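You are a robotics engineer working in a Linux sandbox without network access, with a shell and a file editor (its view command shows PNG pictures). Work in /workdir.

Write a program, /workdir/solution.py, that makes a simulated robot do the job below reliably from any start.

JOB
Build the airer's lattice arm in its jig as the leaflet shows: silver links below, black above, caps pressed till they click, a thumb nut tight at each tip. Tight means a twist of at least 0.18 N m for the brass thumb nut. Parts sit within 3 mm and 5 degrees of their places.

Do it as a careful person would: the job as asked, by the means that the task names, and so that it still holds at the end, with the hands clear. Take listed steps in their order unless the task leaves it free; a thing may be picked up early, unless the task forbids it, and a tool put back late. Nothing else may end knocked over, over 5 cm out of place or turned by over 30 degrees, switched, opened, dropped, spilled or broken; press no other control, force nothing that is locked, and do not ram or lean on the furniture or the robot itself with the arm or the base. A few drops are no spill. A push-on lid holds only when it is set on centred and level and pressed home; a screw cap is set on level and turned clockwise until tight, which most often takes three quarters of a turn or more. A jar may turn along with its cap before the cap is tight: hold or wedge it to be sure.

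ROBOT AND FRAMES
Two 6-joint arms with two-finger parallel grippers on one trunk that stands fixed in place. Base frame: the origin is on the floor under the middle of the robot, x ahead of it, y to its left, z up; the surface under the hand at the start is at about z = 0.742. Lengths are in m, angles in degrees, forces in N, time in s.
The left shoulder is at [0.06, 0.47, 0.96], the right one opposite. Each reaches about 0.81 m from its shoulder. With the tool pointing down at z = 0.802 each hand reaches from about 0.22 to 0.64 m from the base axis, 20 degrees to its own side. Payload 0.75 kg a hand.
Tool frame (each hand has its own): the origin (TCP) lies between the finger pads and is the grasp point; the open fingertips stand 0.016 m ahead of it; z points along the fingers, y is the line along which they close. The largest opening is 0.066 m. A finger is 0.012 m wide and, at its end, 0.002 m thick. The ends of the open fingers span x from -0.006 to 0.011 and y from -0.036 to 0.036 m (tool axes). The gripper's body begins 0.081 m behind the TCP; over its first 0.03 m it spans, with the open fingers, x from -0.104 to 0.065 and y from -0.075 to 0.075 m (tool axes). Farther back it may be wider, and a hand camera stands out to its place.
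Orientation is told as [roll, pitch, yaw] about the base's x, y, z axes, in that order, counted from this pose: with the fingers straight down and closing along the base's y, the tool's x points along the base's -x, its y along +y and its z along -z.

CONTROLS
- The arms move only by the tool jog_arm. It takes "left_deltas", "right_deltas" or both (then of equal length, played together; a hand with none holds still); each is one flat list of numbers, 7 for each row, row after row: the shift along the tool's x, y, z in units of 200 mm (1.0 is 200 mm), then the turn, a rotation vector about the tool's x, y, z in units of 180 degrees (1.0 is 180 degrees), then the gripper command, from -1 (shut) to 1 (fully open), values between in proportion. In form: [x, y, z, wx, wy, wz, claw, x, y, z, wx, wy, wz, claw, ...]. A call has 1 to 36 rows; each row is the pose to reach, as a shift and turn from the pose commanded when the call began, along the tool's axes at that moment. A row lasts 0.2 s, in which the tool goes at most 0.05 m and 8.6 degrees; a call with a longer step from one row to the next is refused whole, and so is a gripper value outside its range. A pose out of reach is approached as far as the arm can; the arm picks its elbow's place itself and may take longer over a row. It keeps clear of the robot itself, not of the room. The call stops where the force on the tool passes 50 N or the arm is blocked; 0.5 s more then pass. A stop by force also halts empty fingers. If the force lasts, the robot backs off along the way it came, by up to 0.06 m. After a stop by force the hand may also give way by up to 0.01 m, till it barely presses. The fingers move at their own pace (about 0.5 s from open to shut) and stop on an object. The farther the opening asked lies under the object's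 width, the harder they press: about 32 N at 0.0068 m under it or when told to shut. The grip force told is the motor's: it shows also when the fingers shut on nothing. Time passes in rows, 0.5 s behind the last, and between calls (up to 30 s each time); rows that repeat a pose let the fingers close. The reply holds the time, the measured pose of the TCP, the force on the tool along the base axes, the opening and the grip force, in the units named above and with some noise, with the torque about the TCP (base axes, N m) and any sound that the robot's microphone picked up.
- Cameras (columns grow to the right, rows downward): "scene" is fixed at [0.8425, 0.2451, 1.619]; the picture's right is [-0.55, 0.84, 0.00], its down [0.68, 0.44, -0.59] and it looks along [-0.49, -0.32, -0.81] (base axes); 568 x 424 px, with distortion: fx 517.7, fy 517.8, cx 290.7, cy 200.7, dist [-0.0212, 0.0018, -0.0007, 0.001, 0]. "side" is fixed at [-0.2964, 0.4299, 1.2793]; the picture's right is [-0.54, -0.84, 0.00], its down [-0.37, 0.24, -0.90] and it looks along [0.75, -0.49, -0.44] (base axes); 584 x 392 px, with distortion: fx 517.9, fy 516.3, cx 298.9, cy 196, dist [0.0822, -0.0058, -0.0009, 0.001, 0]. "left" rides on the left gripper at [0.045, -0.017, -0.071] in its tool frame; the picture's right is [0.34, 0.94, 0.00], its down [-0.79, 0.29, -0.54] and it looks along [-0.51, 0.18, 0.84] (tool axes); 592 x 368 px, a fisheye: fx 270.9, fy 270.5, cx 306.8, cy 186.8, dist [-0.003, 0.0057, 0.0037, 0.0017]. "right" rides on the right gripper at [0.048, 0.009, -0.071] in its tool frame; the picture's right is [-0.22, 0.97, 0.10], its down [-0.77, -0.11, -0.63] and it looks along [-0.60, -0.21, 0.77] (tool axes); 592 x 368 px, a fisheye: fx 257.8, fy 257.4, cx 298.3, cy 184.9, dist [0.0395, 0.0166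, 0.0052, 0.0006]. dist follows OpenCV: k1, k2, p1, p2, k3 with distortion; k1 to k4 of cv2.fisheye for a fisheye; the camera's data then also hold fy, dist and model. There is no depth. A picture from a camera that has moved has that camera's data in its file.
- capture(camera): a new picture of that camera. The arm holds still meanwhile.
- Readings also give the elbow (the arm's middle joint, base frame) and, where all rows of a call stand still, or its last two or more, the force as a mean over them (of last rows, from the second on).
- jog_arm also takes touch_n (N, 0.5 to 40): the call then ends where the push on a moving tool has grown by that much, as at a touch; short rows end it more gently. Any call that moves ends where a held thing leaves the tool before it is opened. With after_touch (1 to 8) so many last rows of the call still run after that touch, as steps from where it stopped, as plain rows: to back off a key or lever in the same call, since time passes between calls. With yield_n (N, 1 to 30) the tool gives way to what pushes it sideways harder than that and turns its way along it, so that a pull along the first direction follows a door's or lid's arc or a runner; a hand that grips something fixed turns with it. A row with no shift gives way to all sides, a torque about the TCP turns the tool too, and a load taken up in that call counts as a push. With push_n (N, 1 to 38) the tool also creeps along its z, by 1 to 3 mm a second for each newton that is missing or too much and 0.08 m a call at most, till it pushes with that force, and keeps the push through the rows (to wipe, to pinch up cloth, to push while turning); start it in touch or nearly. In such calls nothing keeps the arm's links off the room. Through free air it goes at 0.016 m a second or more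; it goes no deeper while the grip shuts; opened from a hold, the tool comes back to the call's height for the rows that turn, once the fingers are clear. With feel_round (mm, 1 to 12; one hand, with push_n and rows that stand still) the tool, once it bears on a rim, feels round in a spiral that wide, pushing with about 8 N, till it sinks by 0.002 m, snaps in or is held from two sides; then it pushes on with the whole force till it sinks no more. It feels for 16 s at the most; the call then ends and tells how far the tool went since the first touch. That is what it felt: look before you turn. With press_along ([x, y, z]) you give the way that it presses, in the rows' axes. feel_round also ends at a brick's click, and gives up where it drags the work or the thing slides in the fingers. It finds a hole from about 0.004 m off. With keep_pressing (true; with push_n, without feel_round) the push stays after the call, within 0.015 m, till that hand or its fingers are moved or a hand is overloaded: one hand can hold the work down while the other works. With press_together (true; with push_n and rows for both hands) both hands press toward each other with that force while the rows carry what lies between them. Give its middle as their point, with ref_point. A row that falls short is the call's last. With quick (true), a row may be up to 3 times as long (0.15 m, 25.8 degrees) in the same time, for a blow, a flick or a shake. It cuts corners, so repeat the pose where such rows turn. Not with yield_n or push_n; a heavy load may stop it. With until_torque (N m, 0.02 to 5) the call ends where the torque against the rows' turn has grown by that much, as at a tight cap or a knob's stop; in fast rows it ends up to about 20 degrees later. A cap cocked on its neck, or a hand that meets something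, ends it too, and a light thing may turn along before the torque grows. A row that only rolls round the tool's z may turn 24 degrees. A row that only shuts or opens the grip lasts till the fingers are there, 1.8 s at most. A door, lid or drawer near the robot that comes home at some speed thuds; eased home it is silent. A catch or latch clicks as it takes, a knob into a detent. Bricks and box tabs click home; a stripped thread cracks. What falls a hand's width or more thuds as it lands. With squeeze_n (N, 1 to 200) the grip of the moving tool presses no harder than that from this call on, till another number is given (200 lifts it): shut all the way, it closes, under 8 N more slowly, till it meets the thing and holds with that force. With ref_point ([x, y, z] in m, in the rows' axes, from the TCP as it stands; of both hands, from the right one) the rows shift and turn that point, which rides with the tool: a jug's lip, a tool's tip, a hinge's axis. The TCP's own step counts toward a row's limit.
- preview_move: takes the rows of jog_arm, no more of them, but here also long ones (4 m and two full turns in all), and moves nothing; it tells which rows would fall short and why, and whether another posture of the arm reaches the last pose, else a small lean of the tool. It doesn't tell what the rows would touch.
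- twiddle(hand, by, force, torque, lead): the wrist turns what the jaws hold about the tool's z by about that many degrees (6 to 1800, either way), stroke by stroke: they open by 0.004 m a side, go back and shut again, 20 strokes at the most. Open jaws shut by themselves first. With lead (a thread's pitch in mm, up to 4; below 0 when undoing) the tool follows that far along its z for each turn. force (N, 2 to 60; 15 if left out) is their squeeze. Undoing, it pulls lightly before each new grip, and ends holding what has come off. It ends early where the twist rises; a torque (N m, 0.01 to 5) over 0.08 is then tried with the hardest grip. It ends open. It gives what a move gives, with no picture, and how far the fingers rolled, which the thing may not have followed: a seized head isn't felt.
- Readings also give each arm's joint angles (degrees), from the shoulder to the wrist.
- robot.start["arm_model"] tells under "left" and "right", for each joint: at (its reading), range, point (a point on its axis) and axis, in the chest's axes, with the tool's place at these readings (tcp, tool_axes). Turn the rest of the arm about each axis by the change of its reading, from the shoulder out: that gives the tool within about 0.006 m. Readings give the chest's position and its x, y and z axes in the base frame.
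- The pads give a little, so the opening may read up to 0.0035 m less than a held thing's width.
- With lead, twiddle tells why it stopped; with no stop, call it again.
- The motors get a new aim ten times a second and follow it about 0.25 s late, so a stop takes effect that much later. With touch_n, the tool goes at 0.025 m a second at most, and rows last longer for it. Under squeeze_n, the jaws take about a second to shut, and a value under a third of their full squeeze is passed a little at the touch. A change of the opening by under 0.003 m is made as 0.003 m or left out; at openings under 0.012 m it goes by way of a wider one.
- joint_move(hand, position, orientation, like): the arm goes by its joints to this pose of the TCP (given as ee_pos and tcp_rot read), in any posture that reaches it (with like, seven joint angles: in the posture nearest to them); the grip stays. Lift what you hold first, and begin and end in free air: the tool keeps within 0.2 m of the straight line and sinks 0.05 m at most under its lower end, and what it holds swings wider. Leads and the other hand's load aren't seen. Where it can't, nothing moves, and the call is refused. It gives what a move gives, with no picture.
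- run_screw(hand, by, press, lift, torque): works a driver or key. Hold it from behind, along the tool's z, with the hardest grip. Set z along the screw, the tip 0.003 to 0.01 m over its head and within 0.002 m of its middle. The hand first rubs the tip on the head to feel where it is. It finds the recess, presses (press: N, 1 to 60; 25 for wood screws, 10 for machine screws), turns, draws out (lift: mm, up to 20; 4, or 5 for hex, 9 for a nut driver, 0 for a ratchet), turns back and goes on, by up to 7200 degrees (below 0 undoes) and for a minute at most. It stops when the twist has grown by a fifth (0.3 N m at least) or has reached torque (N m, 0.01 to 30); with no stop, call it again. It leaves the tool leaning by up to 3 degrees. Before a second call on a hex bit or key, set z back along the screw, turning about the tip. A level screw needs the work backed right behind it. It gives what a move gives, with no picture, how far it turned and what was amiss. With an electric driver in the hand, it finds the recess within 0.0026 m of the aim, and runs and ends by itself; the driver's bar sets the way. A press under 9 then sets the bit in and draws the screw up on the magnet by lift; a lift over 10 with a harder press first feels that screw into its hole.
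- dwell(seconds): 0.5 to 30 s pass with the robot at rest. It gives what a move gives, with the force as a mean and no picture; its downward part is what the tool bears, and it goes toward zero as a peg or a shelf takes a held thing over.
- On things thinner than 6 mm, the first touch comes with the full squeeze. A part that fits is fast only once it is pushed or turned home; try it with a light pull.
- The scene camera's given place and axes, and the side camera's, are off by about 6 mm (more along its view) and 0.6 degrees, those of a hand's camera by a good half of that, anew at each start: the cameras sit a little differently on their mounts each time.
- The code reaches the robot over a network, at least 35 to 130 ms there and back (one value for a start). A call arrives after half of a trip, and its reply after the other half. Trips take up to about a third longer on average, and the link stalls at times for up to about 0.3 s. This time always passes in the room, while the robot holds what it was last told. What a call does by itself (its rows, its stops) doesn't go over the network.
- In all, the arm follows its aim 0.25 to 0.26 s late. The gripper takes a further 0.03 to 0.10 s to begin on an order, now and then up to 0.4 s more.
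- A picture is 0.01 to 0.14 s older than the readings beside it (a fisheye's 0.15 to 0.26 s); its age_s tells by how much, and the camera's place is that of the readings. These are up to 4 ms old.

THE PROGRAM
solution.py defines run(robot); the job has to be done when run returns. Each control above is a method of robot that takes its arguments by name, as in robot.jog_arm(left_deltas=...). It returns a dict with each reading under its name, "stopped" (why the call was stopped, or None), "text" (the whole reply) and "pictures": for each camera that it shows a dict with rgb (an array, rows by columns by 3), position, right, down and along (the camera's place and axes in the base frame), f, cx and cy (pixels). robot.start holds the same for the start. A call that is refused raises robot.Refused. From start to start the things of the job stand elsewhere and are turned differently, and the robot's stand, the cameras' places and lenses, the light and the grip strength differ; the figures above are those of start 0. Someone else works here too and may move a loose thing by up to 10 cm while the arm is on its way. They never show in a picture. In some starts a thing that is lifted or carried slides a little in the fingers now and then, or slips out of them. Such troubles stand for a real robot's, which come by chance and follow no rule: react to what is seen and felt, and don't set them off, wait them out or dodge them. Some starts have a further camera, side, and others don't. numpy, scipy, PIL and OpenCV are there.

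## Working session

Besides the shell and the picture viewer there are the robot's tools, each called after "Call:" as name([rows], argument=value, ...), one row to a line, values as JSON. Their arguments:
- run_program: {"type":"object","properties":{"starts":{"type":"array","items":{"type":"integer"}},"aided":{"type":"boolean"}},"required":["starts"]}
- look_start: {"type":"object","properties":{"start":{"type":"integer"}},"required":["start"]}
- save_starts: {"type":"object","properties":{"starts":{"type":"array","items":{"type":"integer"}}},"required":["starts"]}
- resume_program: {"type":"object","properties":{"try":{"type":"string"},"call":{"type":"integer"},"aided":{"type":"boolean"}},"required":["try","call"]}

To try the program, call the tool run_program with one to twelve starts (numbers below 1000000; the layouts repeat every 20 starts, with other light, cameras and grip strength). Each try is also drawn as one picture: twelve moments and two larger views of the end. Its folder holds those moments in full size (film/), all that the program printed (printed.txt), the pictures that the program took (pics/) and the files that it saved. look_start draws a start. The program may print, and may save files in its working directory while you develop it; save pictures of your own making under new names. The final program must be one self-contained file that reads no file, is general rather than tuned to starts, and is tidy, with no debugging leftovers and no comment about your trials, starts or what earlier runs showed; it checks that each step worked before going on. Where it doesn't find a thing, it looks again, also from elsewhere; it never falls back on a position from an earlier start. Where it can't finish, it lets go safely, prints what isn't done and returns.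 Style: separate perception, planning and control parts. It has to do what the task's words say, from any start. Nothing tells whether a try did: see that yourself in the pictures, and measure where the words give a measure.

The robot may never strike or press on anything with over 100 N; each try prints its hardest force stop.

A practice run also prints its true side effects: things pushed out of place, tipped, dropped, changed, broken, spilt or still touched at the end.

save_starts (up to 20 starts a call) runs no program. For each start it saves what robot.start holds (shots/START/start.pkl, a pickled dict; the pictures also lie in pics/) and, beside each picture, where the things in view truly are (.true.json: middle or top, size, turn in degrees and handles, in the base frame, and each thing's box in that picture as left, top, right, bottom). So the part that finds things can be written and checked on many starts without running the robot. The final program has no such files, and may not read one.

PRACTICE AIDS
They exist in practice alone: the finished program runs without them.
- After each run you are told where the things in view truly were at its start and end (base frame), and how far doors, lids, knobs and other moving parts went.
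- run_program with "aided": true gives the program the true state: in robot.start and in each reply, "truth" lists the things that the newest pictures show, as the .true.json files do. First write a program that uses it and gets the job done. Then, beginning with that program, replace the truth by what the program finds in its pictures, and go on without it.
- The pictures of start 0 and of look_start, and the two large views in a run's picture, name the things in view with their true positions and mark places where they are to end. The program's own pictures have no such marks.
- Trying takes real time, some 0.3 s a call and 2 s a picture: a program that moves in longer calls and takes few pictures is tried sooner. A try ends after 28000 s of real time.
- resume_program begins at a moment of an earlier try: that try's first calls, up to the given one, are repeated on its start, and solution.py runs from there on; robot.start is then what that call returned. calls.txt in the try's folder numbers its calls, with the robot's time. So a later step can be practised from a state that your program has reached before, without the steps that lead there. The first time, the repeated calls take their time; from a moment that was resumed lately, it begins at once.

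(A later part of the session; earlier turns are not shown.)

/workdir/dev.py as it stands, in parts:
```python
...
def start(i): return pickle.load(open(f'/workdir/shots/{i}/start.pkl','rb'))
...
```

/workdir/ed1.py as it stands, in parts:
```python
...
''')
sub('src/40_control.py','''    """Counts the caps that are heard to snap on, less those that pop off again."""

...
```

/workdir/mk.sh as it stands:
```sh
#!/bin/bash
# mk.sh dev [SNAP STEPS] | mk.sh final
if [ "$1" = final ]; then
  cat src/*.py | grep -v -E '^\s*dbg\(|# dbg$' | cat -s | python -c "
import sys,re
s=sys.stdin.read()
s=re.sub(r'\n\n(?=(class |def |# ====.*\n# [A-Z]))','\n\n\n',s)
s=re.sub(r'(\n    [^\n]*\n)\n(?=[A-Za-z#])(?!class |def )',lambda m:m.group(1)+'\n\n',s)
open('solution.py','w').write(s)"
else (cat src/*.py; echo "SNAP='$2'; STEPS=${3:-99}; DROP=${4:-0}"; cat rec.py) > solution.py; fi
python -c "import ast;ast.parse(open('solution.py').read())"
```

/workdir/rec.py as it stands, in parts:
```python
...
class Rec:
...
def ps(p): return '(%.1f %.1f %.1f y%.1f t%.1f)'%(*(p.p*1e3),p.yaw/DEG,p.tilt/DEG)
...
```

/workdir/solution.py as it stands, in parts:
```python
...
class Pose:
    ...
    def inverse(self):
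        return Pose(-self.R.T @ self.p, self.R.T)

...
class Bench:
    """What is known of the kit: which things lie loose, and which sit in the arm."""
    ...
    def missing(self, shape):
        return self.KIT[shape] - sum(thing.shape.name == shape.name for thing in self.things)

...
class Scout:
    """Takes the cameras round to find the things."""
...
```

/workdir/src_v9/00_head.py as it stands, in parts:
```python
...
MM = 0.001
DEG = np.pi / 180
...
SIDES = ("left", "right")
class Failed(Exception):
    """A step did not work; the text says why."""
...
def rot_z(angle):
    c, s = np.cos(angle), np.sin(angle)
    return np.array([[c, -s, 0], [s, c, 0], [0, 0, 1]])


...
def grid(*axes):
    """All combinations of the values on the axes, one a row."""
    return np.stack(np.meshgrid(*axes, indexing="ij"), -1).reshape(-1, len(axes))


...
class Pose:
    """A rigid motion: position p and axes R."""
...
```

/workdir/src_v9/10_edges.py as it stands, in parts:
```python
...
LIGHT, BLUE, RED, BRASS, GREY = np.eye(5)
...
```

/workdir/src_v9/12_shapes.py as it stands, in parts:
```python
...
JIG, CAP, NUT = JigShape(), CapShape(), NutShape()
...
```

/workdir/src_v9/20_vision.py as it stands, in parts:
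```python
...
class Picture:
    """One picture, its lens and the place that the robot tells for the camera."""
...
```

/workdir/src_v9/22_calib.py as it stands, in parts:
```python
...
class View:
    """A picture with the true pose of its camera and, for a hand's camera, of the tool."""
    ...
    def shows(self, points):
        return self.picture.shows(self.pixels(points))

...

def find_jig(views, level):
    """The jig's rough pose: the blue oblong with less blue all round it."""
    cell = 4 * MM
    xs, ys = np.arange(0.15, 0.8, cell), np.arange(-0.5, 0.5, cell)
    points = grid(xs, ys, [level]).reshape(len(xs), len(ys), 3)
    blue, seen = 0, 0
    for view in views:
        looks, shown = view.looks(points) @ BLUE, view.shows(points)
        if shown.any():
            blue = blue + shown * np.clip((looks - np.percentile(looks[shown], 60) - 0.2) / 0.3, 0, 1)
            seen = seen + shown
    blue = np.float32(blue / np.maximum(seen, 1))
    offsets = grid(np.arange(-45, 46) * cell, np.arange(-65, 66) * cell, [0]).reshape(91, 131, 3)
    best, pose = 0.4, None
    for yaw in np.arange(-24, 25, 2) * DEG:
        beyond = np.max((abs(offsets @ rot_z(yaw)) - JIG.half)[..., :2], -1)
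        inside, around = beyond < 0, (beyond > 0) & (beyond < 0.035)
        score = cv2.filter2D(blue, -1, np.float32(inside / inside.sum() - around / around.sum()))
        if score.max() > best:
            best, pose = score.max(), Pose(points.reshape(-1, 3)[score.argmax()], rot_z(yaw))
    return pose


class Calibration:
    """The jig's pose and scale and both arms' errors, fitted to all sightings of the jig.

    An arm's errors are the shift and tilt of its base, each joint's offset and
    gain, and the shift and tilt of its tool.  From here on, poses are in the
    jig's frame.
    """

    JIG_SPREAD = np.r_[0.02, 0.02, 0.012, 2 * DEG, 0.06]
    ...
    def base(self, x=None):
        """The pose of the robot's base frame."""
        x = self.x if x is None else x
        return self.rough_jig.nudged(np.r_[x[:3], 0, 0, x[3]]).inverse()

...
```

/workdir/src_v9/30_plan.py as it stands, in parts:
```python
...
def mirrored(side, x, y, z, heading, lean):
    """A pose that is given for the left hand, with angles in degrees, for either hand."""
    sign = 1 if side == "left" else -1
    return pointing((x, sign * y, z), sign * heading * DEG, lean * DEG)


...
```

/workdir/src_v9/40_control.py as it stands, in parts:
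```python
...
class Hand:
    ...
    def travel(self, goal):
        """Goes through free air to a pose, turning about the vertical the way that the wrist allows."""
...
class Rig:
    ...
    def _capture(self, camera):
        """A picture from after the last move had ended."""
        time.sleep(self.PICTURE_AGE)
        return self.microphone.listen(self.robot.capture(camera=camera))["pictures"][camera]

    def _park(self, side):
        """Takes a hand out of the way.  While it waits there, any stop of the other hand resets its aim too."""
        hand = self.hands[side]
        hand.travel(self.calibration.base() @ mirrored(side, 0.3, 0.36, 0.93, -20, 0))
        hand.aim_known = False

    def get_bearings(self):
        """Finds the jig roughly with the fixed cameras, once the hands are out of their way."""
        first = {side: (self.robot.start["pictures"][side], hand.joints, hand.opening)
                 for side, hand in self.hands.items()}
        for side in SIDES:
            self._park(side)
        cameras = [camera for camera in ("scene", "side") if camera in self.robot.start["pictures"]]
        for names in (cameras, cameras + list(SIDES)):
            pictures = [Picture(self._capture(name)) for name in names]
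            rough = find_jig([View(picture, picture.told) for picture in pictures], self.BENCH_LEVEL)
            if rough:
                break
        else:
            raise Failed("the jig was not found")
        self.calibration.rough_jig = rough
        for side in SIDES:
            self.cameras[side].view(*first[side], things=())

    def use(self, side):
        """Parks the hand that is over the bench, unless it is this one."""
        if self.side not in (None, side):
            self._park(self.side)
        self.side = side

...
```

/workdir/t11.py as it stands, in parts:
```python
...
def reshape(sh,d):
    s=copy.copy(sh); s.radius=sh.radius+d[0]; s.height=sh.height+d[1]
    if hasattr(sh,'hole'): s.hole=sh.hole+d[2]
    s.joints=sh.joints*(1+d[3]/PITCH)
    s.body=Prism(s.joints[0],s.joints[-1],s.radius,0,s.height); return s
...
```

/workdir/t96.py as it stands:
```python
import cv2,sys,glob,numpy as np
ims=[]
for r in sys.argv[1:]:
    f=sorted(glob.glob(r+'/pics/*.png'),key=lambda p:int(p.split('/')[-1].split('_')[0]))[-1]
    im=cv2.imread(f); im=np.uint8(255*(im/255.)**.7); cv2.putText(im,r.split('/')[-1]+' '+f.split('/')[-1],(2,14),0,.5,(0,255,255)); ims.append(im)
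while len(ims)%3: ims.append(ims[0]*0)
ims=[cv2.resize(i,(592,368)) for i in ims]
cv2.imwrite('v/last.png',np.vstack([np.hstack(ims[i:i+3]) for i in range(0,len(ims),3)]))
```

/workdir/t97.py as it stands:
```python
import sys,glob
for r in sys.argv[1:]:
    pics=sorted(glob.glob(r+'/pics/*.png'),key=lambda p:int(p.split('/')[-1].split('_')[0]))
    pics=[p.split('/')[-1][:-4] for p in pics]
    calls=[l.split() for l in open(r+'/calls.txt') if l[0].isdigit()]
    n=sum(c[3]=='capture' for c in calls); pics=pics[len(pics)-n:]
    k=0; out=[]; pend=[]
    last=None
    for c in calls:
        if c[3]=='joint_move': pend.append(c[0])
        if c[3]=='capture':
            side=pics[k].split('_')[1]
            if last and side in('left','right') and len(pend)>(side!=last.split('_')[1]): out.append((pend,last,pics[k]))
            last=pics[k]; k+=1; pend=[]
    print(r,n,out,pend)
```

```bash
cd /workdir && cat ed.py; python - <<'E'
import re
p='src/22_calib.py'; s=open(p).read()
a=s.index('def find_jig'); b=s.index('class Calibration')
s=s[:a]+'''def blue_oblong(blue, points, cell):
    """How clearly a map shows an oblong of the jig's size with less blue all round it, and the oblong's pose."""
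    offsets = grid(np.arange(-45, 46) * cell, np.arange(-65, 66) * cell, [0]).reshape(91, 131, 3)
    best, pose = 0, None
    for yaw in np.arange(-24, 25, 2) * DEG:
        beyond = np.max((abs(offsets @ rot_z(yaw)) - JIG.half)[..., :2], -1)
        inside, around = beyond < 0, (beyond > 0) & (beyond < 0.035)
        score = cv2.filter2D(np.float32(blue), -1, np.float32(inside / inside.sum() - around / around.sum()))
        if score.max() > best:
            best, pose = score.max(), Pose(points.reshape(-1, 3)[score.argmax()], rot_z(yaw))
    return best, pose


def find_jig(views, level):
    """The jig's rough pose, or None.  A view counts the less, the more of the jig is hidden in it."""
    cell = 4 * MM
    xs, ys = np.arange(0.15, 0.8, cell), np.arange(-0.5, 0.5, cell)
    points = grid(xs, ys, [level]).reshape(len(xs), len(ys), 3)
    total, weights = np.zeros((2, len(xs), len(ys)))
    for view in views:
        looks, shown = view.looks(points) @ BLUE, view.shows(points)
        if shown.any():
            blue = shown * np.clip((looks - np.percentile(looks[shown], 60) - 0.2) / 0.3, 0, 1)
            weight = blue_oblong(blue, points, cell)[0] ** 2
            total += weight * blue
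            weights += weight * shown
    clarity, pose = blue_oblong(total / np.maximum(weights, 1e-6), points, cell)
    return pose if clarity > 0.4 else None


'''+s[b:]
open(p,'w').write(s)
p='src/40_control.py'; s=open(p).read()
a=s.index('    def get_bearings'); b=s.index('    def use(self')
s=s[:a]+'''    def _outlooks(self):
        """Yields new pictures: the fixed cameras' with the hands parked, then the hands' from over the bench."""
        for side in SIDES:
            self._park(side)
        yield [self._capture(camera) for camera in self.robot.start["pictures"] if camera not in SIDES]
        for side, heading in itertools.product(SIDES, (0, -45)):
            self.use(side)
            self.hand.travel(self.calibration.base() @ mirrored(side, 0.36, 0.12, 0.98, heading, 0))
            yield [self._capture(side)]

    def get_bearings(self):
        """Finds the jig roughly, adding pictures to those of the start until it shows."""
        first = {side: (self.robot.start["pictures"][side], hand.joints, hand.opening)
                 for side, hand in self.hands.items()}
        pictures = [Picture(data) for data in self.robot.start["pictures"].values()]
        for outlook in self._outlooks():
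            pictures += [Picture(data) for data in outlook]
            rough = find_jig([View(picture, picture.told) for picture in pictures], self.BENCH_LEVEL)
            if rough:
                break
        else:
            raise Failed("the jig was not found")
        self.calibration.rough_jig = rough
        for side in SIDES:
            self.cameras[side].view(*first[side], things=())

'''+s[b:]
open(p,'w').write(s)
E
cat rec.py; grep -n '"side"\|"scene"' src/*.py
```

```text
def sub(p,*pairs):
    s=open(p).read()
    for a,b in zip(pairs[::2],pairs[1::2]):
        assert s.count(a)==1,(p,a,s.count(a))
        s=s.replace(a,b)
    open(p,'w').write(s)

# ---- dev recorder ----
import pickle as _pk, time as _tm, traceback as _tb
np.set_printoptions(precision=2,legacy='1.25',suppress=True,linewidth=200)
_OUT=open('dev.txt','w')
def dbg(*a):
    print(f'[{len(Rec.log)-1}]',*a,file=_OUT,flush=True)
    if a[0]=='!!! TROUBLE': print(len(Rec.log)-1,*a[1:])
class Rec:
    log=[]
    def __init__(s,robot): s.r=robot; s.start=robot.start; s.Refused=robot.Refused; s.log.append(('start',{},robot.start))
    def __getattr__(s,name):
        def call(**k):
            try: r=getattr(s.r,name)(**k)
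            except s.r.Refused as e: dbg('REFUSED',name,e); raise
            s.log.append((name,k,r))
            extra=[l for l in r['text'].split('\n') if not l.startswith(('time_s','left_','right_','chest','taken','stops so far')) and 'joints allow' not in l]
            if extra or r['stopped']: dbg('TEXT',name,extra,r['stopped'])
            return r
        return call
_run=run
def run(robot):
    try: _run(Rec(robot))
    except Exception: dbg(_tb.format_exc()); print(_tb.format_exc()[-600:])
    finally: dbg('cpu',_tm.process_time()); _pk.dump(Rec.log,open('log.pkl','wb')); _pk.dump(_KEEP,open('keep.pkl','wb'))
def ps(p): return '(%.1f %.1f %.1f y%.1f t%.1f)'%(*(p.p*1e3),p.yaw/DEG,p.tilt/DEG)
_KEEP={}
def _raw(t): return t and (t.shape.name+type(t.shape).__name__*t.shape.toppled,t.pose.p,t.pose.R,t.scale)
def keep(rig,v,things,held):
    C=rig.cameras[rig.side]; d=rig.calibration.tool(rig.side,rig.hand.joints).step_to(v.tool)
    dbg('look',rig.side,C.saw_jig,C.fit.count,round(C.fit.share,2),d[:3]*1e3,d[3:]/DEG)
    _KEEP[len(Rec.log)-1]=dict(cam=(v.camera.p,v.camera.R),tool=(v.tool.p,v.tool.R),things=[_raw(t) for t in things],held=_raw(held),usable=np.packbits(v.picture.usable),white=v.picture.white)
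class _P(_pk.Pickler):
    def persistent_id(s,o):
        if isinstance(o,Rec): return 'robot'
        if o is s.refused: return 'refused'
        if isinstance(o,type) and globals().get(o.__name__) is o: return o.__name__
        if isinstance(o,np.ndarray) and o.size>1e5:
            if id(o) not in _BIG: _BIG[id(o)]=(len(_BIG),o); np.savez_compressed(f'big{len(_BIG)-1}.npz',a=np.clip(o+.5*(o.dtype!=np.uint8),0,255).astype(np.uint8))
            return ('big',_BIG[id(o)][0],str(o.dtype))
        for n in('JIG','CAP','NUT','LONG_SILVER','SHORT_SILVER','LONG_BLACK','SHORT_BLACK'):
            if o is globals()[n]: return n
        if isinstance(o,(LinkOnBack,LinkOnEdge)): return ('LONG' if len(o.joints)==3 else 'SHORT')+'_SILVER.on_'+type(o).__name__[6:].lower()
_BIG={}
def snapshot(J):
    with open(f'snap{len(Rec.log)-1}.pkl','wb') as f: p=_P(f); p.refused=J.troubles[1]; p.dump(J)
    dbg('SNAP',len(J.bench.fitted))
def upgrade(J):
    m=J.rig.microphone
    if hasattr(m,'clicks'): m.snaps,m.pops=m.clicks,0; del m.clicks
    for h in J.rig.hands.values():
        f=h.friction
        if not hasattr(f,'learnt'): f.learnt=np.array([f.drift,f.forward-f.FORWARD,f.backward-f.BACKWARD])
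def restore(robot,path):
    class U(_pk.Unpickler):
        def persistent_load(s,n):
            if isinstance(n,tuple): return np.load(path[:path.rindex('/')]+f'/big{n[1]}.npz')['a'].astype(n[2])
            return robot if n=='robot' else robot.Refused if n=='refused' else eval(n)
    return U(open(path,'rb')).load()
if globals().get('SNAP'):
    def _run(robot):
        J=restore(robot,SNAP); upgrade(J); del LEAFLET[len(J.bench.fitted)+STEPS:]
        for side,h in J.rig.hands.items():
            q=h.joints; h._read(robot.start)
            if abs(q-h.joints).max()>DEG:
                h._lose_aim(); h.trim=Pose(); print('moved',side)
                if h.arm.pose(h.joints).p[2]<.9 or abs(h.arm.pose(h.joints).p[1])<.33: J.rig.side=side
        try: J.go_on()
        finally: J.withdraw()
else: del LEAFLET[STEPS:]
if globals().get('DROP',0)<0:
    _rng=None; _bring=Fitter.bring; _count=Counter()
    def _b(s,goal,snug):
        global _rng
        _rng=_rng or np.random.default_rng(int(abs(Rec.log[0][2]['left_ee_pos'][0])*1e4))
        key=len(s.bench.fitted)
        if snug and not _count[key] and _rng.random()<-DROP:
            _count[key]+=1; h=s.rig.hand; a=above(h.pose); b=above(s._tool_at(goal)); h.glide(a)
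            for k in range(200):
                m=a.nudged(a.step_to(b)*_rng.uniform(0,1)).shifted([_rng.uniform(-.06,0),0,.012])@Pose(R=rot((_rng.choice([-1,1])*_rng.uniform(45,55)*DEG,0,0)))
                if s.planner.strain(h.side,m)<9: break
            h.travel(m); h.open_to(.04); dbg('INJECTED TOPPLE',ps(m),k); print(len(Rec.log),'injected topple')
            h.glide(m@Pose((0,0,-.04))); h.travel(Pose(m.p,a.R).raised(.02)); raise Failed('injected')
        return _bring(s,goal,snug)
    Fitter.bring=_b
elif globals().get('DROP'):
    _rng=None; _armed=[False]; _bring=Fitter.bring; _travel=Hand.travel; _count=Counter()
    def _b(s,goal,snug):
        global _rng
        _rng=_rng or np.random.default_rng(int(abs(Rec.log[0][2]['left_ee_pos'][0])*1e4))
        key=(goal.shape.name,*np.round(goal.middle[:2],2)); _armed[0]=snug and _count[key]<DROP and _rng.random()<DROP; _count[key]+=1
        try: return _bring(s,goal,snug)
        finally: _armed[0]=False
    def _t(s,goal):
        if _armed[0]: _armed[0]='go'
        return _travel(s,goal)
    def _jog(s,**k):
        if _armed[0]=='go':
            _armed[0]=False; key=next(iter(k)); r=np.reshape(k[key],(-1,7)); n=int(_rng.uniform(.3,.85)*(len(r)-4))
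            r[n:n+3,6]=2*(Rec.log[-1][2][key[:-7]+'_gripper_width']+.012)/.066-1; k[key]=r.ravel().tolist(); dbg('INJECTED DROP at row',n,'of',len(r)); print(len(Rec.log),'injected drop')
        return Rec.__getattr__(s,'jog_arm')(**k)
    Fitter.bring=_b; Hand.travel=_t; Rec.jog_arm=_jog
```

```bash
cd /workdir && python t97.py runs/046_*; python t96.py $(ls -d runs/046_* | grep -v start72)
```

```text
runs/046_start69 132 [] []
runs/046_start70 140 [] []
runs/046_start71 143 [(['63'], '074_left', '085_left')] []
runs/046_start72 6 [] []
runs/046_start73 147 [] []
runs/046_start74 144 [] []
runs/046_start75 165 [(['1209'], '1267_right', '1275_right')] []
runs/046_start76 129 [] []
runs/046_start77 137 [] []
runs/046_start78 132 [] []
runs/046_start79 138 [] []
runs/046_start80 133 [] []
```

```bash
cd /workdir && ./mk.sh dev '' 1 0 && cat >> solution.py <<'E'
_init=Rec.__init__
def _i(s,robot):
    _init(s,robot); s.start=dict(s.start); s.start['pictures']={k:v for k,v in s.start['pictures'].items() if k!='side'}
Rec.__init__=_i
_fj=find_jig
def find_jig(views,level):
    import os
    forced=os.getcwd()[-1] in '13579' or FORCE
    r=_fj(views[4:] if forced else views,level); print('find_jig',len(views),'forced',forced,r and ps(r)); return r
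FORCE=False
_sv=Scout.survey
def _s(s):
    b=_sv(s); print('jig after survey',ps(s.rig.calibration.base().inverse()),'missing',[b.missing(x) for x in Bench.KIT]); return b
Scout.survey=_s
E
```

```text
(no output)
```

Call:
run_program(starts=[72,42,48,78,73,75,65,71])

```text
start 72: the program ran to its end; ended at 212 s after 118 calls; force stops 0; side effects: none; picture: runs/048_start72/film.png
truly, at the start (base frame, m): long silver link middle [0.453, 0.332, 0.774], turned 97.0 degrees; long silver link middle [0.395, 0.327, 0.774], turned -89.0 degrees; short silver link middle [0.348, 0.322, 0.776], turned -65.0 degrees; short silver link middle [0.3, 0.317, 0.776], turned 96.0 degrees; long black link middle [0.503, -0.288, 0.769], turned -93.0 degrees; long black link middle [0.455, -0.294, 0.769], turned 100.0 degrees; short black link middle [0.414, -0.296, 0.769], turned 84.0 degrees; short black link middle [0.366, -0.299, 0.769], turned -81.0 degrees; red pivot cap middle [0.262, 0.065, 0.75], turned 95.0 degrees; red pivot cap middle [0.305, 0.068, 0.76], turned 90.0 degrees; red pivot cap middle [0.274, -0.055, 0.749], turned 74.0 degrees; red pivot cap middle [0.348, -0.114, 0.76], turned 135.0 degrees; red pivot cap middle [0.335, 0.118, 0.76], turned -163.0 degrees; red pivot cap middle [0.329, 0.045, 0.76], turned 28.0 degrees; brass thumb nut middle [0.323, 0.18, 0.76], turned -173.0 degrees; red pivot cap middle [0.34, -0.001, 0.76], turned 118.0 degrees
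truly, at the end (base frame, m): long silver link middle [0.457, -0.042, 0.782], turned 136.0 degrees; long silver link middle [0.395, 0.327, 0.774], turned -89.0 degrees; short silver link middle [0.348, 0.322, 0.776], turned -65.0 degrees; short silver link middle [0.3, 0.317, 0.776], turned 96.0 degrees; long black link middle [0.503, -0.288, 0.769], turned -93.0 degrees; long black link middle [0.455, -0.294, 0.769], turned 100.0 degrees; short black link middle [0.414, -0.296, 0.769], turned 84.0 degrees; short black link middle [0.366, -0.299, 0.769], turned -81.0 degrees; red pivot cap middle [0.262, 0.065, 0.75], turned 95.0 degrees; red pivot cap middle [0.305, 0.068, 0.76], turned 90.0 degrees; red pivot cap middle [0.274, -0.055, 0.749], turned 74.0 degrees; red pivot cap middle [0.348, -0.114, 0.76], turned 135.0 degrees; red pivot cap middle [0.335, 0.118, 0.76], turned -163.0 degrees; red pivot cap middle [0.329, 0.045, 0.76], turned 28.0 degrees; brass thumb nut middle [0.323, 0.18, 0.76], turned -173.0 degrees; red pivot cap middle [0.34, 0.0, 0.76], turned 118.0 degrees
find_jig 4 forced False (446.0 28.0 757.0 y4.0 t0.0)
jig after survey (453.4 16.7 763.2 y5.3 t0.0) missing [0, 0, 0, 0, 0, 0]
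The lattice arm is built: 8 links seated, 8 caps clicked, 2 thumb nuts tight.

start 42: the program ran to its end; ended at 195 s after 89 calls; force stops 0; side effects: none; picture: runs/048_start42/film.png
truly, at the start (base frame, m): long silver link middle [0.468, 0.298, 0.781], turned 96.0 degrees; long silver link middle [0.418, 0.303, 0.781], turned 102.0 degrees; short silver link middle [0.377, 0.279, 0.782], turned -87.0 degrees; short silver link middle [0.328, 0.292, 0.782], turned -81.0 degrees; long black link middle [0.531, -0.292, 0.776], turned 97.0 degrees; long black link middle [0.482, -0.3, 0.776], turned -79.0 degrees; short black link middle [0.442, -0.3, 0.776], turned -73.0 degrees; short black link middle [0.386, -0.313, 0.776], turned -72.0 degrees; red pivot cap middle [0.281, 0.11, 0.754], turned 18.0 degrees; red pivot cap middle [0.327, -0.014, 0.766], turned 125.0 degrees; red pivot cap middle [0.304, -0.075, 0.754], turned -56.0 degrees; red pivot cap middle [0.312, -0.146, 0.754], turned -21.0 degrees; red pivot cap middle [0.331, 0.072, 0.766], turned 74.0 degrees; red pivot cap middle [0.351, -0.001, 0.766], turned 75.0 degrees; brass thumb nut middle [0.3, 0.191, 0.766], turned -30.0 degrees; red pivot cap middle [0.345, -0.036, 0.766], turned -73.0 degrees
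truly, at the end (base frame, m): long silver link middle [0.484, -0.059, 0.787], turned 136.0 degrees; long silver link middle [0.418, 0.303, 0.781], turned 102.0 degrees; short silver link middle [0.377, 0.279, 0.782], turned -87.0 degrees; short silver link middle [0.328, 0.292, 0.782], turned -81.0 degrees; long black link middle [0.531, -0.292, 0.776], turned 97.0 degrees; long black link middle [0.482, -0.3, 0.776], turned -79.0 degrees; short black link middle [0.442, -0.3, 0.776], turned -73.0 degrees; short black link middle [0.386, -0.313, 0.776], turned -72.0 degrees; red pivot cap middle [0.281, 0.11, 0.754], turned 18.0 degrees; red pivot cap middle [0.327, -0.014, 0.766], turned 125.0 degrees; red pivot cap middle [0.304, -0.075, 0.754], turned -56.0 degrees; red pivot cap middle [0.312, -0.146, 0.754], turned -21.0 degrees; red pivot cap middle [0.331, 0.072, 0.766], turned 74.0 degrees; red pivot cap middle [0.351, -0.001, 0.766], turned 75.0 degrees; brass thumb nut middle [0.3, 0.191, 0.766], turned -30.0 degrees; red pivot cap middle [0.345, -0.036, 0.766], turned -73.0 degrees
find_jig 4 forced False (478.0 4.0 757.0 y6.0 t0.0)
jig after survey (474.4 -5.1 767.1 y5.9 t0.0) missing [0, 0, 0, 0, 0, 0]
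The lattice arm is built: 8 links seated, 8 caps clicked, 2 thumb nuts tight.

start 48: the program ran to its end; ended at 168 s after 95 calls; force stops 0; side effects: none; picture: runs/048_start48/film.png
truly, at the start (base frame, m): long silver link middle [0.471, 0.304, 0.772], turned 103.0 degrees; long silver link middle [0.42, 0.285, 0.772], turned 100.0 degrees; short silver link middle [0.371, 0.279, 0.773], turned 90.0 degrees; short silver link middle [0.339, 0.282, 0.773], turned -89.0 degrees; long black link middle [0.549, -0.29, 0.767], turned -86.0 degrees; long black link middle [0.499, -0.3, 0.767], turned 90.0 degrees; short black link middle [0.448, -0.308, 0.767], turned 72.0 degrees; short black link middle [0.394, -0.315, 0.767], turned -107.0 degrees; red pivot cap middle [0.295, 0.044, 0.747], turned -154.0 degrees; red pivot cap middle [0.307, 0.008, 0.747], turned -4.0 degrees; red pivot cap middle [0.381, -0.072, 0.758], turned 160.0 degrees; red pivot cap middle [0.31, -0.067, 0.747], turned -173.0 degrees; red pivot cap middle [0.382, 0.08, 0.758], turned -177.0 degrees; red pivot cap middle [0.367, -0.013, 0.758], turned 110.0 degrees; brass thumb nut middle [0.313, 0.115, 0.758], turned 48.0 degrees; red pivot cap middle [0.363, -0.049, 0.758], turned 124.0 degrees
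truly, at the end (base frame, m): long silver link middle [0.493, -0.058, 0.778], turned 137.0 degrees; long silver link middle [0.42, 0.285, 0.772], turned 100.0 degrees; short silver link middle [0.371, 0.279, 0.773], turned 90.0 degrees; short silver link middle [0.339, 0.282, 0.773], turned -89.0 degrees; long black link middle [0.549, -0.29, 0.767], turned -86.0 degrees; long black link middle [0.499, -0.3, 0.767], turned 90.0 degrees; short black link middle [0.448, -0.308, 0.767], turned 72.0 degrees; short black link middle [0.394, -0.315, 0.767], turned -107.0 degrees; red pivot cap middle [0.295, 0.044, 0.747], turned -154.0 degrees; red pivot cap middle [0.307, 0.008, 0.747], turned -4.0 degrees; red pivot cap middle [0.381, -0.072, 0.758], turned 160.0 degrees; red pivot cap middle [0.31, -0.067, 0.747], turned -173.0 degrees; red pivot cap middle [0.382, 0.08, 0.758], turned -177.0 degrees; red pivot cap middle [0.367, -0.013, 0.758], turned 110.0 degrees; brass thumb nut middle [0.313, 0.115, 0.758], turned 48.0 degrees; red pivot cap middle [0.363, -0.049, 0.758], turned 124.0 degrees
find_jig 4 forced False (482.0 4.0 757.0 y6.0 t0.0)
jig after survey (487.2 -7.3 759.7 y6.0 t0.0) missing [0, 0, 0, 0, 0, 0]
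The lattice arm is built: 8 links seated, 8 caps clicked, 2 thumb nuts tight.

start 78: the program ran to its end; ended at 164 s after 87 calls; force stops 0; side effects: none; picture: runs/048_start78/film.png
truly, at the start (base frame, m): long silver link middle [0.513, 0.214, 0.78], turned 99.0 degrees; long silver link middle [0.474, 0.237, 0.78], turned 90.0 degrees; short silver link middle [0.432, 0.225, 0.781], turned 87.0 degrees; short silver link middle [0.378, 0.229, 0.781], turned 63.0 degrees; long black link middle [0.505, -0.368, 0.775], turned -101.0 degrees; long black link middle [0.452, -0.366, 0.775], turned -99.0 degrees; short black link middle [0.404, -0.364, 0.775], turned 93.0 degrees; short black link middle [0.364, -0.363, 0.775], turned -74.0 degrees; red pivot cap middle [0.337, 0.062, 0.766], turned 35.0 degrees; red pivot cap middle [0.339, -0.034, 0.766], turned -56.0 degrees; red pivot cap middle [0.309, -0.1, 0.755], turned 133.0 degrees; red pivot cap middle [0.302, -0.216, 0.755], turned -33.0 degrees; red pivot cap middle [0.356, -0.007, 0.766], turned -128.0 degrees; red pivot cap middle [0.378, -0.037, 0.766], turned 123.0 degrees; brass thumb nut middle [0.371, 0.095, 0.766], turned 165.0 degrees; red pivot cap middle [0.379, -0.097, 0.766], turned -4.0 degrees
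truly, at the end (base frame, m): long silver link middle [0.513, 0.214, 0.78], turned 99.0 degrees; long silver link middle [0.486, -0.127, 0.786], turned 128.0 degrees; short silver link middle [0.432, 0.225, 0.781], turned 87.0 degrees; short silver link middle [0.378, 0.229, 0.781], turned 63.0 degrees; long black link middle [0.505, -0.368, 0.775], turned -101.0 degrees; long black link middle [0.452, -0.366, 0.775], turned -99.0 degrees; short black link middle [0.404, -0.364, 0.775], turned 93.0 degrees; short black link middle [0.364, -0.363, 0.775], turned -74.0 degrees; red pivot cap middle [0.337, 0.062, 0.766], turned 35.0 degrees; red pivot cap middle [0.339, -0.034, 0.766], turned -56.0 degrees; red pivot cap middle [0.309, -0.1, 0.755], turned 133.0 degrees; red pivot cap middle [0.302, -0.216, 0.755], turned -33.0 degrees; red pivot cap middle [0.356, -0.007, 0.766], turned -128.0 degrees; red pivot cap middle [0.378, -0.037, 0.766], turned 123.0 degrees; brass thumb nut middle [0.371, 0.095, 0.766], turned 165.0 degrees; red pivot cap middle [0.379, -0.097, 0.766], turned -4.0 degrees
find_jig 4 forced False (494.0 -108.0 757.0 y-2.0 t0.0)
jig after survey (489.6 -72.2 769.1 y-1.8 t0.0) missing [0, 0, 0, 0, 0, 0]
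The lattice arm is built: 8 links seated, 8 caps clicked, 2 thumb nuts tight.

start 73: the program ran to its end; ended at 224 s after 101 calls; force stops 0; side effects: none; picture: runs/048_start73/film.png
truly, at the start (base frame, m): long silver link middle [0.534, 0.262, 0.773], turned 91.0 degrees; long silver link middle [0.454, 0.276, 0.773], turned -100.0 degrees; short silver link middle [0.421, 0.268, 0.774], turned 81.0 degrees; short silver link middle [0.371, 0.279, 0.774], turned 85.0 degrees; long black link middle [0.465, -0.324, 0.768], turned 75.0 degrees; long black link middle [0.416, -0.324, 0.768], turned 70.0 degrees; short black link middle [0.369, -0.316, 0.768], turned 71.0 degrees; short black link middle [0.321, -0.313, 0.768], turned 72.0 degrees; red pivot cap middle [0.333, 0.091, 0.758], turned -153.0 degrees; red pivot cap middle [0.312, -0.003, 0.758], turned -14.0 degrees; red pivot cap middle [0.314, -0.103, 0.758], turned -122.0 degrees; red pivot cap middle [0.273, -0.184, 0.747], turned 88.0 degrees; red pivot cap middle [0.379, 0.125, 0.758], turned 47.0 degrees; red pivot cap middle [0.366, 0.0, 0.758], turned -77.0 degrees; brass thumb nut middle [0.382, 0.164, 0.758], turned 148.0 degrees; red pivot cap middle [0.373, -0.047, 0.758], turned -68.0 degrees
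truly, at the end (base frame, m): long silver link middle [0.462, -0.086, 0.779], turned 125.0 degrees; long silver link middle [0.454, 0.276, 0.773], turned -100.0 degrees; short silver link middle [0.421, 0.268, 0.774], turned 81.0 degrees; short silver link middle [0.371, 0.279, 0.774], turned 85.0 degrees; long black link middle [0.465, -0.324, 0.768], turned 75.0 degrees; long black link middle [0.416, -0.324, 0.768], turned 70.0 degrees; short black link middle [0.369, -0.316, 0.768], turned 71.0 degrees; short black link middle [0.321, -0.313, 0.768], turned 72.0 degrees; red pivot cap middle [0.333, 0.091, 0.758], turned -153.0 degrees; red pivot cap middle [0.312, -0.003, 0.758], turned -14.0 degrees; red pivot cap middle [0.314, -0.103, 0.758], turned -122.0 degrees; red pivot cap middle [0.273, -0.184, 0.747], turned 88.0 degrees; red pivot cap middle [0.379, 0.125, 0.758], turned 47.0 degrees; red pivot cap middle [0.366, 0.0, 0.758], turned -77.0 degrees; brass thumb nut middle [0.382, 0.164, 0.758], turned 148.0 degrees; red pivot cap middle [0.373, -0.047, 0.758], turned -68.0 degrees
find_jig 4 forced True None
find_jig 5 forced True (482.0 -12.0 757.0 y-2.0 t0.0)
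jig after survey (469.9 -29.3 760.7 y-5.1 t0.0) missing [0, 0, 0, 0, 0, 0]
The lattice arm is built: 8 links seated, 8 caps clicked, 2 thumb nuts tight.

start 75: the program ran to its end; ended at 163 s after 82 calls; force stops 0; side effects: none; picture: runs/048_start75/film.png
truly, at the start (base frame, m): long silver link middle [0.49, 0.295, 0.764], turned 83.0 degrees; long silver link middle [0.451, 0.284, 0.764], turned 82.0 degrees; short silver link middle [0.4, 0.296, 0.765], turned 77.0 degrees; short silver link middle [0.334, 0.3, 0.765], turned 72.0 degrees; long black link middle [0.484, -0.307, 0.758], turned -81.0 degrees; long black link middle [0.438, -0.308, 0.758], turned 92.0 degrees; short black link middle [0.39, -0.313, 0.758], turned -75.0 degrees; short black link middle [0.343, -0.313, 0.758], turned -59.0 degrees; red pivot cap middle [0.287, 0.126, 0.738], turned -127.0 degrees; red pivot cap middle [0.292, 0.011, 0.738], turned 139.0 degrees; red pivot cap middle [0.323, -0.062, 0.75], turned 117.0 degrees; red pivot cap middle [0.255, -0.155, 0.738], turned -69.0 degrees; red pivot cap middle [0.341, 0.101, 0.75], turned -136.0 degrees; red pivot cap middle [0.358, -0.001, 0.75], turned -61.0 degrees; brass thumb nut middle [0.333, 0.214, 0.749], turned 70.0 degrees; red pivot cap middle [0.359, -0.06, 0.75], turned 84.0 degrees
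truly, at the end (base frame, m): long silver link middle [0.461, -0.075, 0.772], turned 129.0 degrees; long silver link middle [0.451, 0.284, 0.764], turned 82.0 degrees; short silver link middle [0.4, 0.296, 0.765], turned 77.0 degrees; short silver link middle [0.334, 0.3, 0.765], turned 72.0 degrees; long black link middle [0.484, -0.307, 0.758], turned -81.0 degrees; long black link middle [0.438, -0.308, 0.758], turned 92.0 degrees; short black link middle [0.39, -0.313, 0.758], turned -75.0 degrees; short black link middle [0.343, -0.313, 0.758], turned -59.0 degrees; red pivot cap middle [0.287, 0.126, 0.738], turned -127.0 degrees; red pivot cap middle [0.292, 0.011, 0.738], turned 139.0 degrees; red pivot cap middle [0.323, -0.062, 0.75], turned 117.0 degrees; red pivot cap middle [0.255, -0.155, 0.738], turned -69.0 degrees; red pivot cap middle [0.341, 0.101, 0.75], turned -136.0 degrees; red pivot cap middle [0.358, -0.001, 0.75], turned -61.0 degrees; brass thumb nut middle [0.333, 0.214, 0.749], turned 70.0 degrees; red pivot cap middle [0.359, -0.06, 0.75], turned 84.0 degrees
find_jig 4 forced True None
find_jig 5 forced True (450.0 -8.0 757.0 y-2.0 t0.0)
jig after survey (468.3 -11.1 750.9 y-0.5 t0.0) missing [0, 0, 0, 0, 0, 0]
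The lattice arm is built: 8 links seated, 8 caps clicked, 2 thumb nuts tight.

start 65: the program ran to its end; ended at 184 s after 106 calls; force stops 0; side effects: none; picture: runs/048_start65/film.png
truly, at the start (base frame, m): long silver link middle [0.546, 0.312, 0.778], turned -102.0 degrees; long silver link middle [0.495, 0.325, 0.778], turned -117.0 degrees; short silver link middle [0.457, 0.327, 0.779], turned 63.0 degrees; short silver link middle [0.415, 0.327, 0.779], turned -112.0 degrees; long black link middle [0.503, -0.286, 0.773], turned -95.0 degrees; long black link middle [0.456, -0.287, 0.773], turned 86.0 degrees; short black link middle [0.412, -0.284, 0.773], turned 89.0 degrees; short black link middle [0.361, -0.276, 0.773], turned 90.0 degrees; red pivot cap middle [0.361, 0.101, 0.763], turned 120.0 degrees; red pivot cap middle [0.371, 0.058, 0.763], turned 75.0 degrees; red pivot cap middle [0.387, 0.023, 0.763], turned -26.0 degrees; red pivot cap middle [0.344, -0.112, 0.763], turned -137.0 degrees; red pivot cap middle [0.421, 0.112, 0.763], turned -164.0 degrees; red pivot cap middle [0.421, 0.062, 0.763], turned -31.0 degrees; brass thumb nut middle [0.418, 0.247, 0.763], turned -160.0 degrees; red pivot cap middle [0.409, -0.018, 0.763], turned -2.0 degrees
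truly, at the end (base frame, m): long silver link middle [0.502, -0.039, 0.783], turned -55.0 degrees; long silver link middle [0.495, 0.325, 0.778], turned -117.0 degrees; short silver link middle [0.457, 0.327, 0.779], turned 63.0 degrees; short silver link middle [0.415, 0.327, 0.779], turned -112.0 degrees; long black link middle [0.503, -0.286, 0.773], turned -95.0 degrees; long black link middle [0.456, -0.287, 0.773], turned 86.0 degrees; short black link middle [0.412, -0.284, 0.773], turned 89.0 degrees; short black link middle [0.361, -0.276, 0.773], turned 90.0 degrees; red pivot cap middle [0.361, 0.101, 0.763], turned 120.0 degrees; red pivot cap middle [0.371, 0.058, 0.763], turned 75.0 degrees; red pivot cap middle [0.387, 0.023, 0.763], turned -26.0 degrees; red pivot cap middle [0.344, -0.112, 0.763], turned -137.0 degrees; red pivot cap middle [0.421, 0.112, 0.763], turned -164.0 degrees; red pivot cap middle [0.421, 0.062, 0.763], turned -31.0 degrees; brass thumb nut middle [0.418, 0.247, 0.763], turned -160.0 degrees; red pivot cap middle [0.409, -0.018, 0.763], turned -2.0 degrees
find_jig 4 forced True None
find_jig 5 forced True (502.0 20.0 757.0 y-12.0 t0.0)
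jig after survey (515.9 14.9 764.9 y-4.7 t0.0) missing [0, 0, 0, 0, 0, 0]
The lattice arm is built: 8 links seated, 8 caps clicked, 2 thumb nuts tight.

start 71: the program ran to its end; ended at 210 s after 96 calls; force stops 0; side effects: none; picture: runs/048_start71/film.png
truly, at the start (base frame, m): long silver link middle [0.452, 0.222, 0.777], turned 87.0 degrees; long silver link middle [0.405, 0.217, 0.777], turned 89.0 degrees; short silver link middle [0.373, 0.227, 0.778], turned 88.0 degrees; short silver link middle [0.34, 0.223, 0.778], turned 84.0 degrees; long black link middle [0.448, -0.387, 0.772], turned 75.0 degrees; long black link middle [0.408, -0.383, 0.772], turned -108.0 degrees; short black link middle [0.361, -0.382, 0.772], turned -88.0 degrees; short black link middle [0.308, -0.378, 0.772], turned 98.0 degrees; red pivot cap middle [0.279, -0.009, 0.763], turned 169.0 degrees; red pivot cap middle [0.301, -0.024, 0.763], turned -132.0 degrees; red pivot cap middle [0.266, -0.108, 0.751], turned -1.0 degrees; red pivot cap middle [0.259, -0.143, 0.751], turned 83.0 degrees; red pivot cap middle [0.337, -0.001, 0.763], turned 67.0 degrees; red pivot cap middle [0.342, -0.034, 0.763], turned 8.0 degrees; brass thumb nut middle [0.271, 0.128, 0.756], turned 148.0 degrees; red pivot cap middle [0.345, -0.078, 0.763], turned 65.0 degrees
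truly, at the end (base frame, m): long silver link middle [0.433, -0.134, 0.782], turned 128.0 degrees; long silver link middle [0.405, 0.217, 0.777], turned 89.0 degrees; short silver link middle [0.373, 0.227, 0.778], turned 88.0 degrees; short silver link middle [0.34, 0.223, 0.778], turned 84.0 degrees; long black link middle [0.448, -0.387, 0.772], turned 75.0 degrees; long black link middle [0.408, -0.383, 0.772], turned -108.0 degrees; short black link middle [0.361, -0.382, 0.772], turned -88.0 degrees; short black link middle [0.308, -0.378, 0.772], turned 98.0 degrees; red pivot cap middle [0.279, -0.009, 0.763], turned 169.0 degrees; red pivot cap middle [0.301, -0.024, 0.763], turned -132.0 degrees; red pivot cap middle [0.266, -0.108, 0.751], turned -1.0 degrees; red pivot cap middle [0.259, -0.143, 0.751], turned 83.0 degrees; red pivot cap middle [0.337, -0.001, 0.763], turned 67.0 degrees; red pivot cap middle [0.342, -0.034, 0.763], turned 8.0 degrees; brass thumb nut middle [0.271, 0.127, 0.755], turned 143.0 degrees; red pivot cap middle [0.345, -0.078, 0.763], turned 65.0 degrees
find_jig 4 forced True None
find_jig 5 forced True (446.0 -88.0 757.0 y-2.0 t0.0)
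jig after survey (440.0 -74.2 765.2 y-1.0 t0.0) missing [0, 0, 0, 0, 2, 0]
The lattice arm is built: 8 links seated, 8 caps clicked, 2 thumb nuts tight.
```

View /workdir/v/last.png

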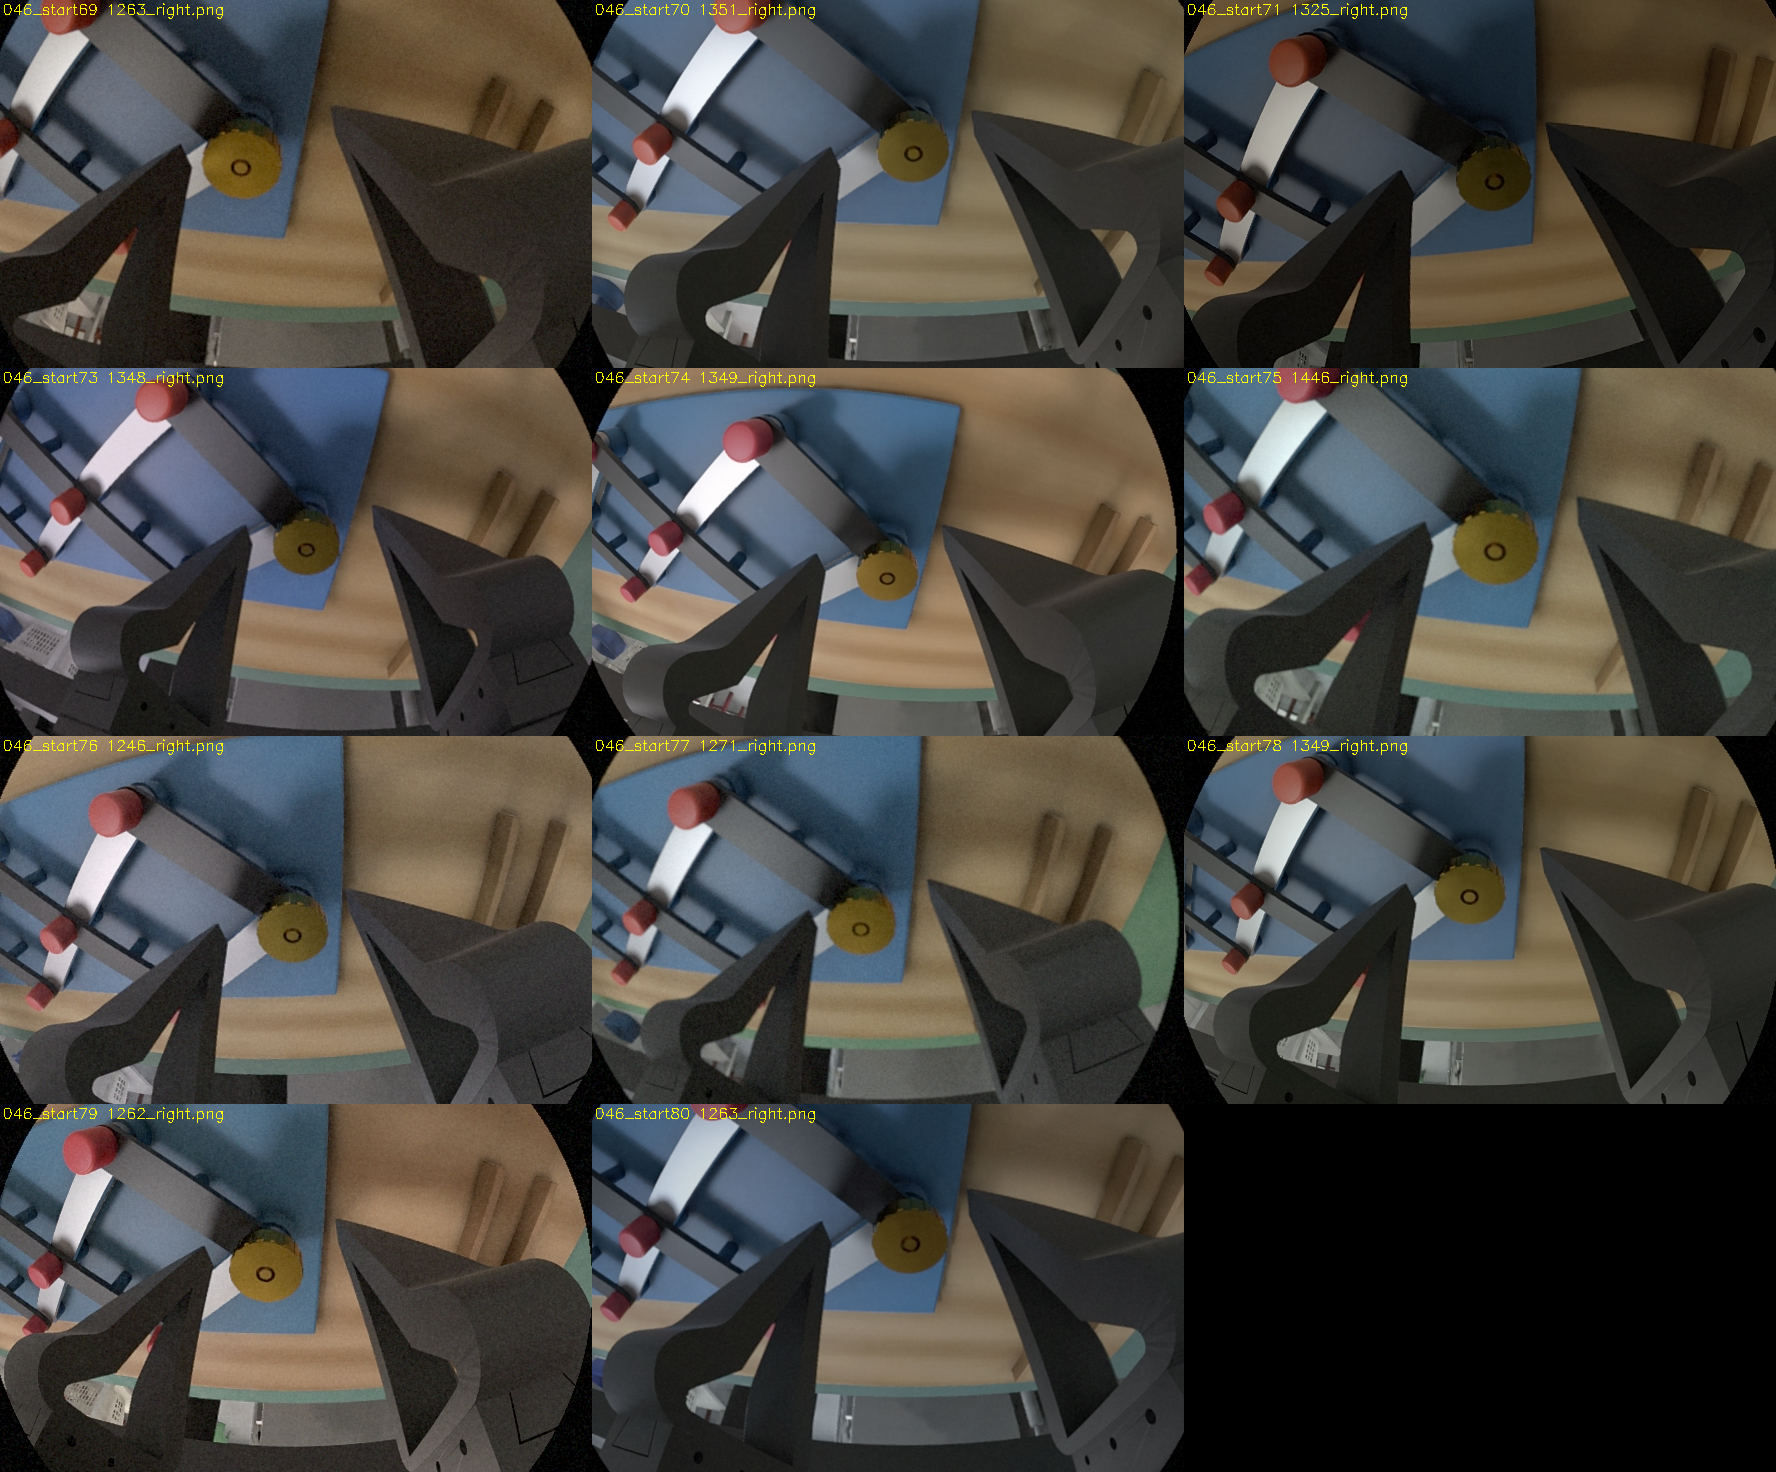

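```bash
cd /workdir && cp -r src src_v10 && ./mk.sh final && cp solution.py final_v10.py && wc -l solution.py && awk 'length>120' solution.py | wc -l; grep -n -E "dbg|snapshot|keep\(|open\(|pickle|truth" solution.py; diff final_v9.py final_v10.py | head -100
```

```text
2425 solution.py
0
849a850,862
> def blue_oblong(blue, points, cell):
>     """How clearly a map shows an oblong of the jig's size with less blue all round it, and the oblong's pose."""
>     offsets = grid(np.arange(-45, 46) * cell, np.arange(-65, 66) * cell, [0]).reshape(91, 131, 3)
>     best, pose = 0, None
>     for yaw in np.arange(-24, 25, 2) * DEG:
>         beyond = np.max((abs(offsets @ rot_z(yaw)) - JIG.half)[..., :2], -1)
>         inside, around = beyond < 0, (beyond > 0) & (beyond < 0.035)
>         score = cv2.filter2D(np.float32(blue), -1, np.float32(inside / inside.sum() - around / around.sum()))
>         if score.max() > best:
>             best, pose = score.max(), Pose(points.reshape(-1, 3)[score.argmax()], rot_z(yaw))
>     return best, pose
> 
> 
851c864
<     """The jig's rough pose: the blue oblong with less blue all round it."""
---
>     """The jig's rough pose, or None.  A view counts the less, the more of the jig is hidden in it."""
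855c868
<     blue, seen = 0, 0
---
>     total, weights = np.zeros((2, len(xs), len(ys)))
859,870c872,877
<             blue = blue + shown * np.clip((looks - np.percentile(looks[shown], 60) - 0.2) / 0.3, 0, 1)
<             seen = seen + shown
<     blue = np.float32(blue / np.maximum(seen, 1))
<     offsets = grid(np.arange(-45, 46) * cell, np.arange(-65, 66) * cell, [0]).reshape(91, 131, 3)
<     best, pose = 0.4, None
<     for yaw in np.arange(-24, 25, 2) * DEG:
<         beyond = np.max((abs(offsets @ rot_z(yaw)) - JIG.half)[..., :2], -1)
<         inside, around = beyond < 0, (beyond > 0) & (beyond < 0.035)
<         score = cv2.filter2D(blue, -1, np.float32(inside / inside.sum() - around / around.sum()))
<         if score.max() > best:
<             best, pose = score.max(), Pose(points.reshape(-1, 3)[score.argmax()], rot_z(yaw))
<     return pose
---
>             blue = shown * np.clip((looks - np.percentile(looks[shown], 60) - 0.2) / 0.3, 0, 1)
>             weight = blue_oblong(blue, points, cell)[0] ** 2
>             total += weight * blue
>             weights += weight * shown
>     clarity, pose = blue_oblong(total / np.maximum(weights, 1e-6), points, cell)
>     return pose if clarity > 0.4 else None
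2020a2028,2037
>     def _outlooks(self):
>         """Yields new pictures: the fixed cameras' with the hands parked, then the hands' from over the bench."""
>         for side in SIDES:
>             self._park(side)
>         yield [self._capture(camera) for camera in self.robot.start["pictures"] if camera not in SIDES]
>         for side, heading in itertools.product(SIDES, (0, -45)):
>             self.use(side)
>             self.hand.travel(self.calibration.base() @ mirrored(side, 0.36, 0.12, 0.98, heading, 0))
>             yield [self._capture(side)]
> 
2022c2039
<         """Finds the jig roughly with the fixed cameras, once the hands are out of their way."""
---
>         """Finds the jig roughly, adding pictures to those of the start until it shows."""
2025,2029c2042,2044
<         for side in SIDES:
<             self._park(side)
<         cameras = [camera for camera in ("scene", "side") if camera in self.robot.start["pictures"]]
<         for names in (cameras, cameras + list(SIDES)):
<             pictures = [Picture(self._capture(name)) for name in names]
---
>         pictures = [Picture(data) for data in self.robot.start["pictures"].values()]
>         for outlook in self._outlooks():
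>             pictures += [Picture(data) for data in outlook]
```

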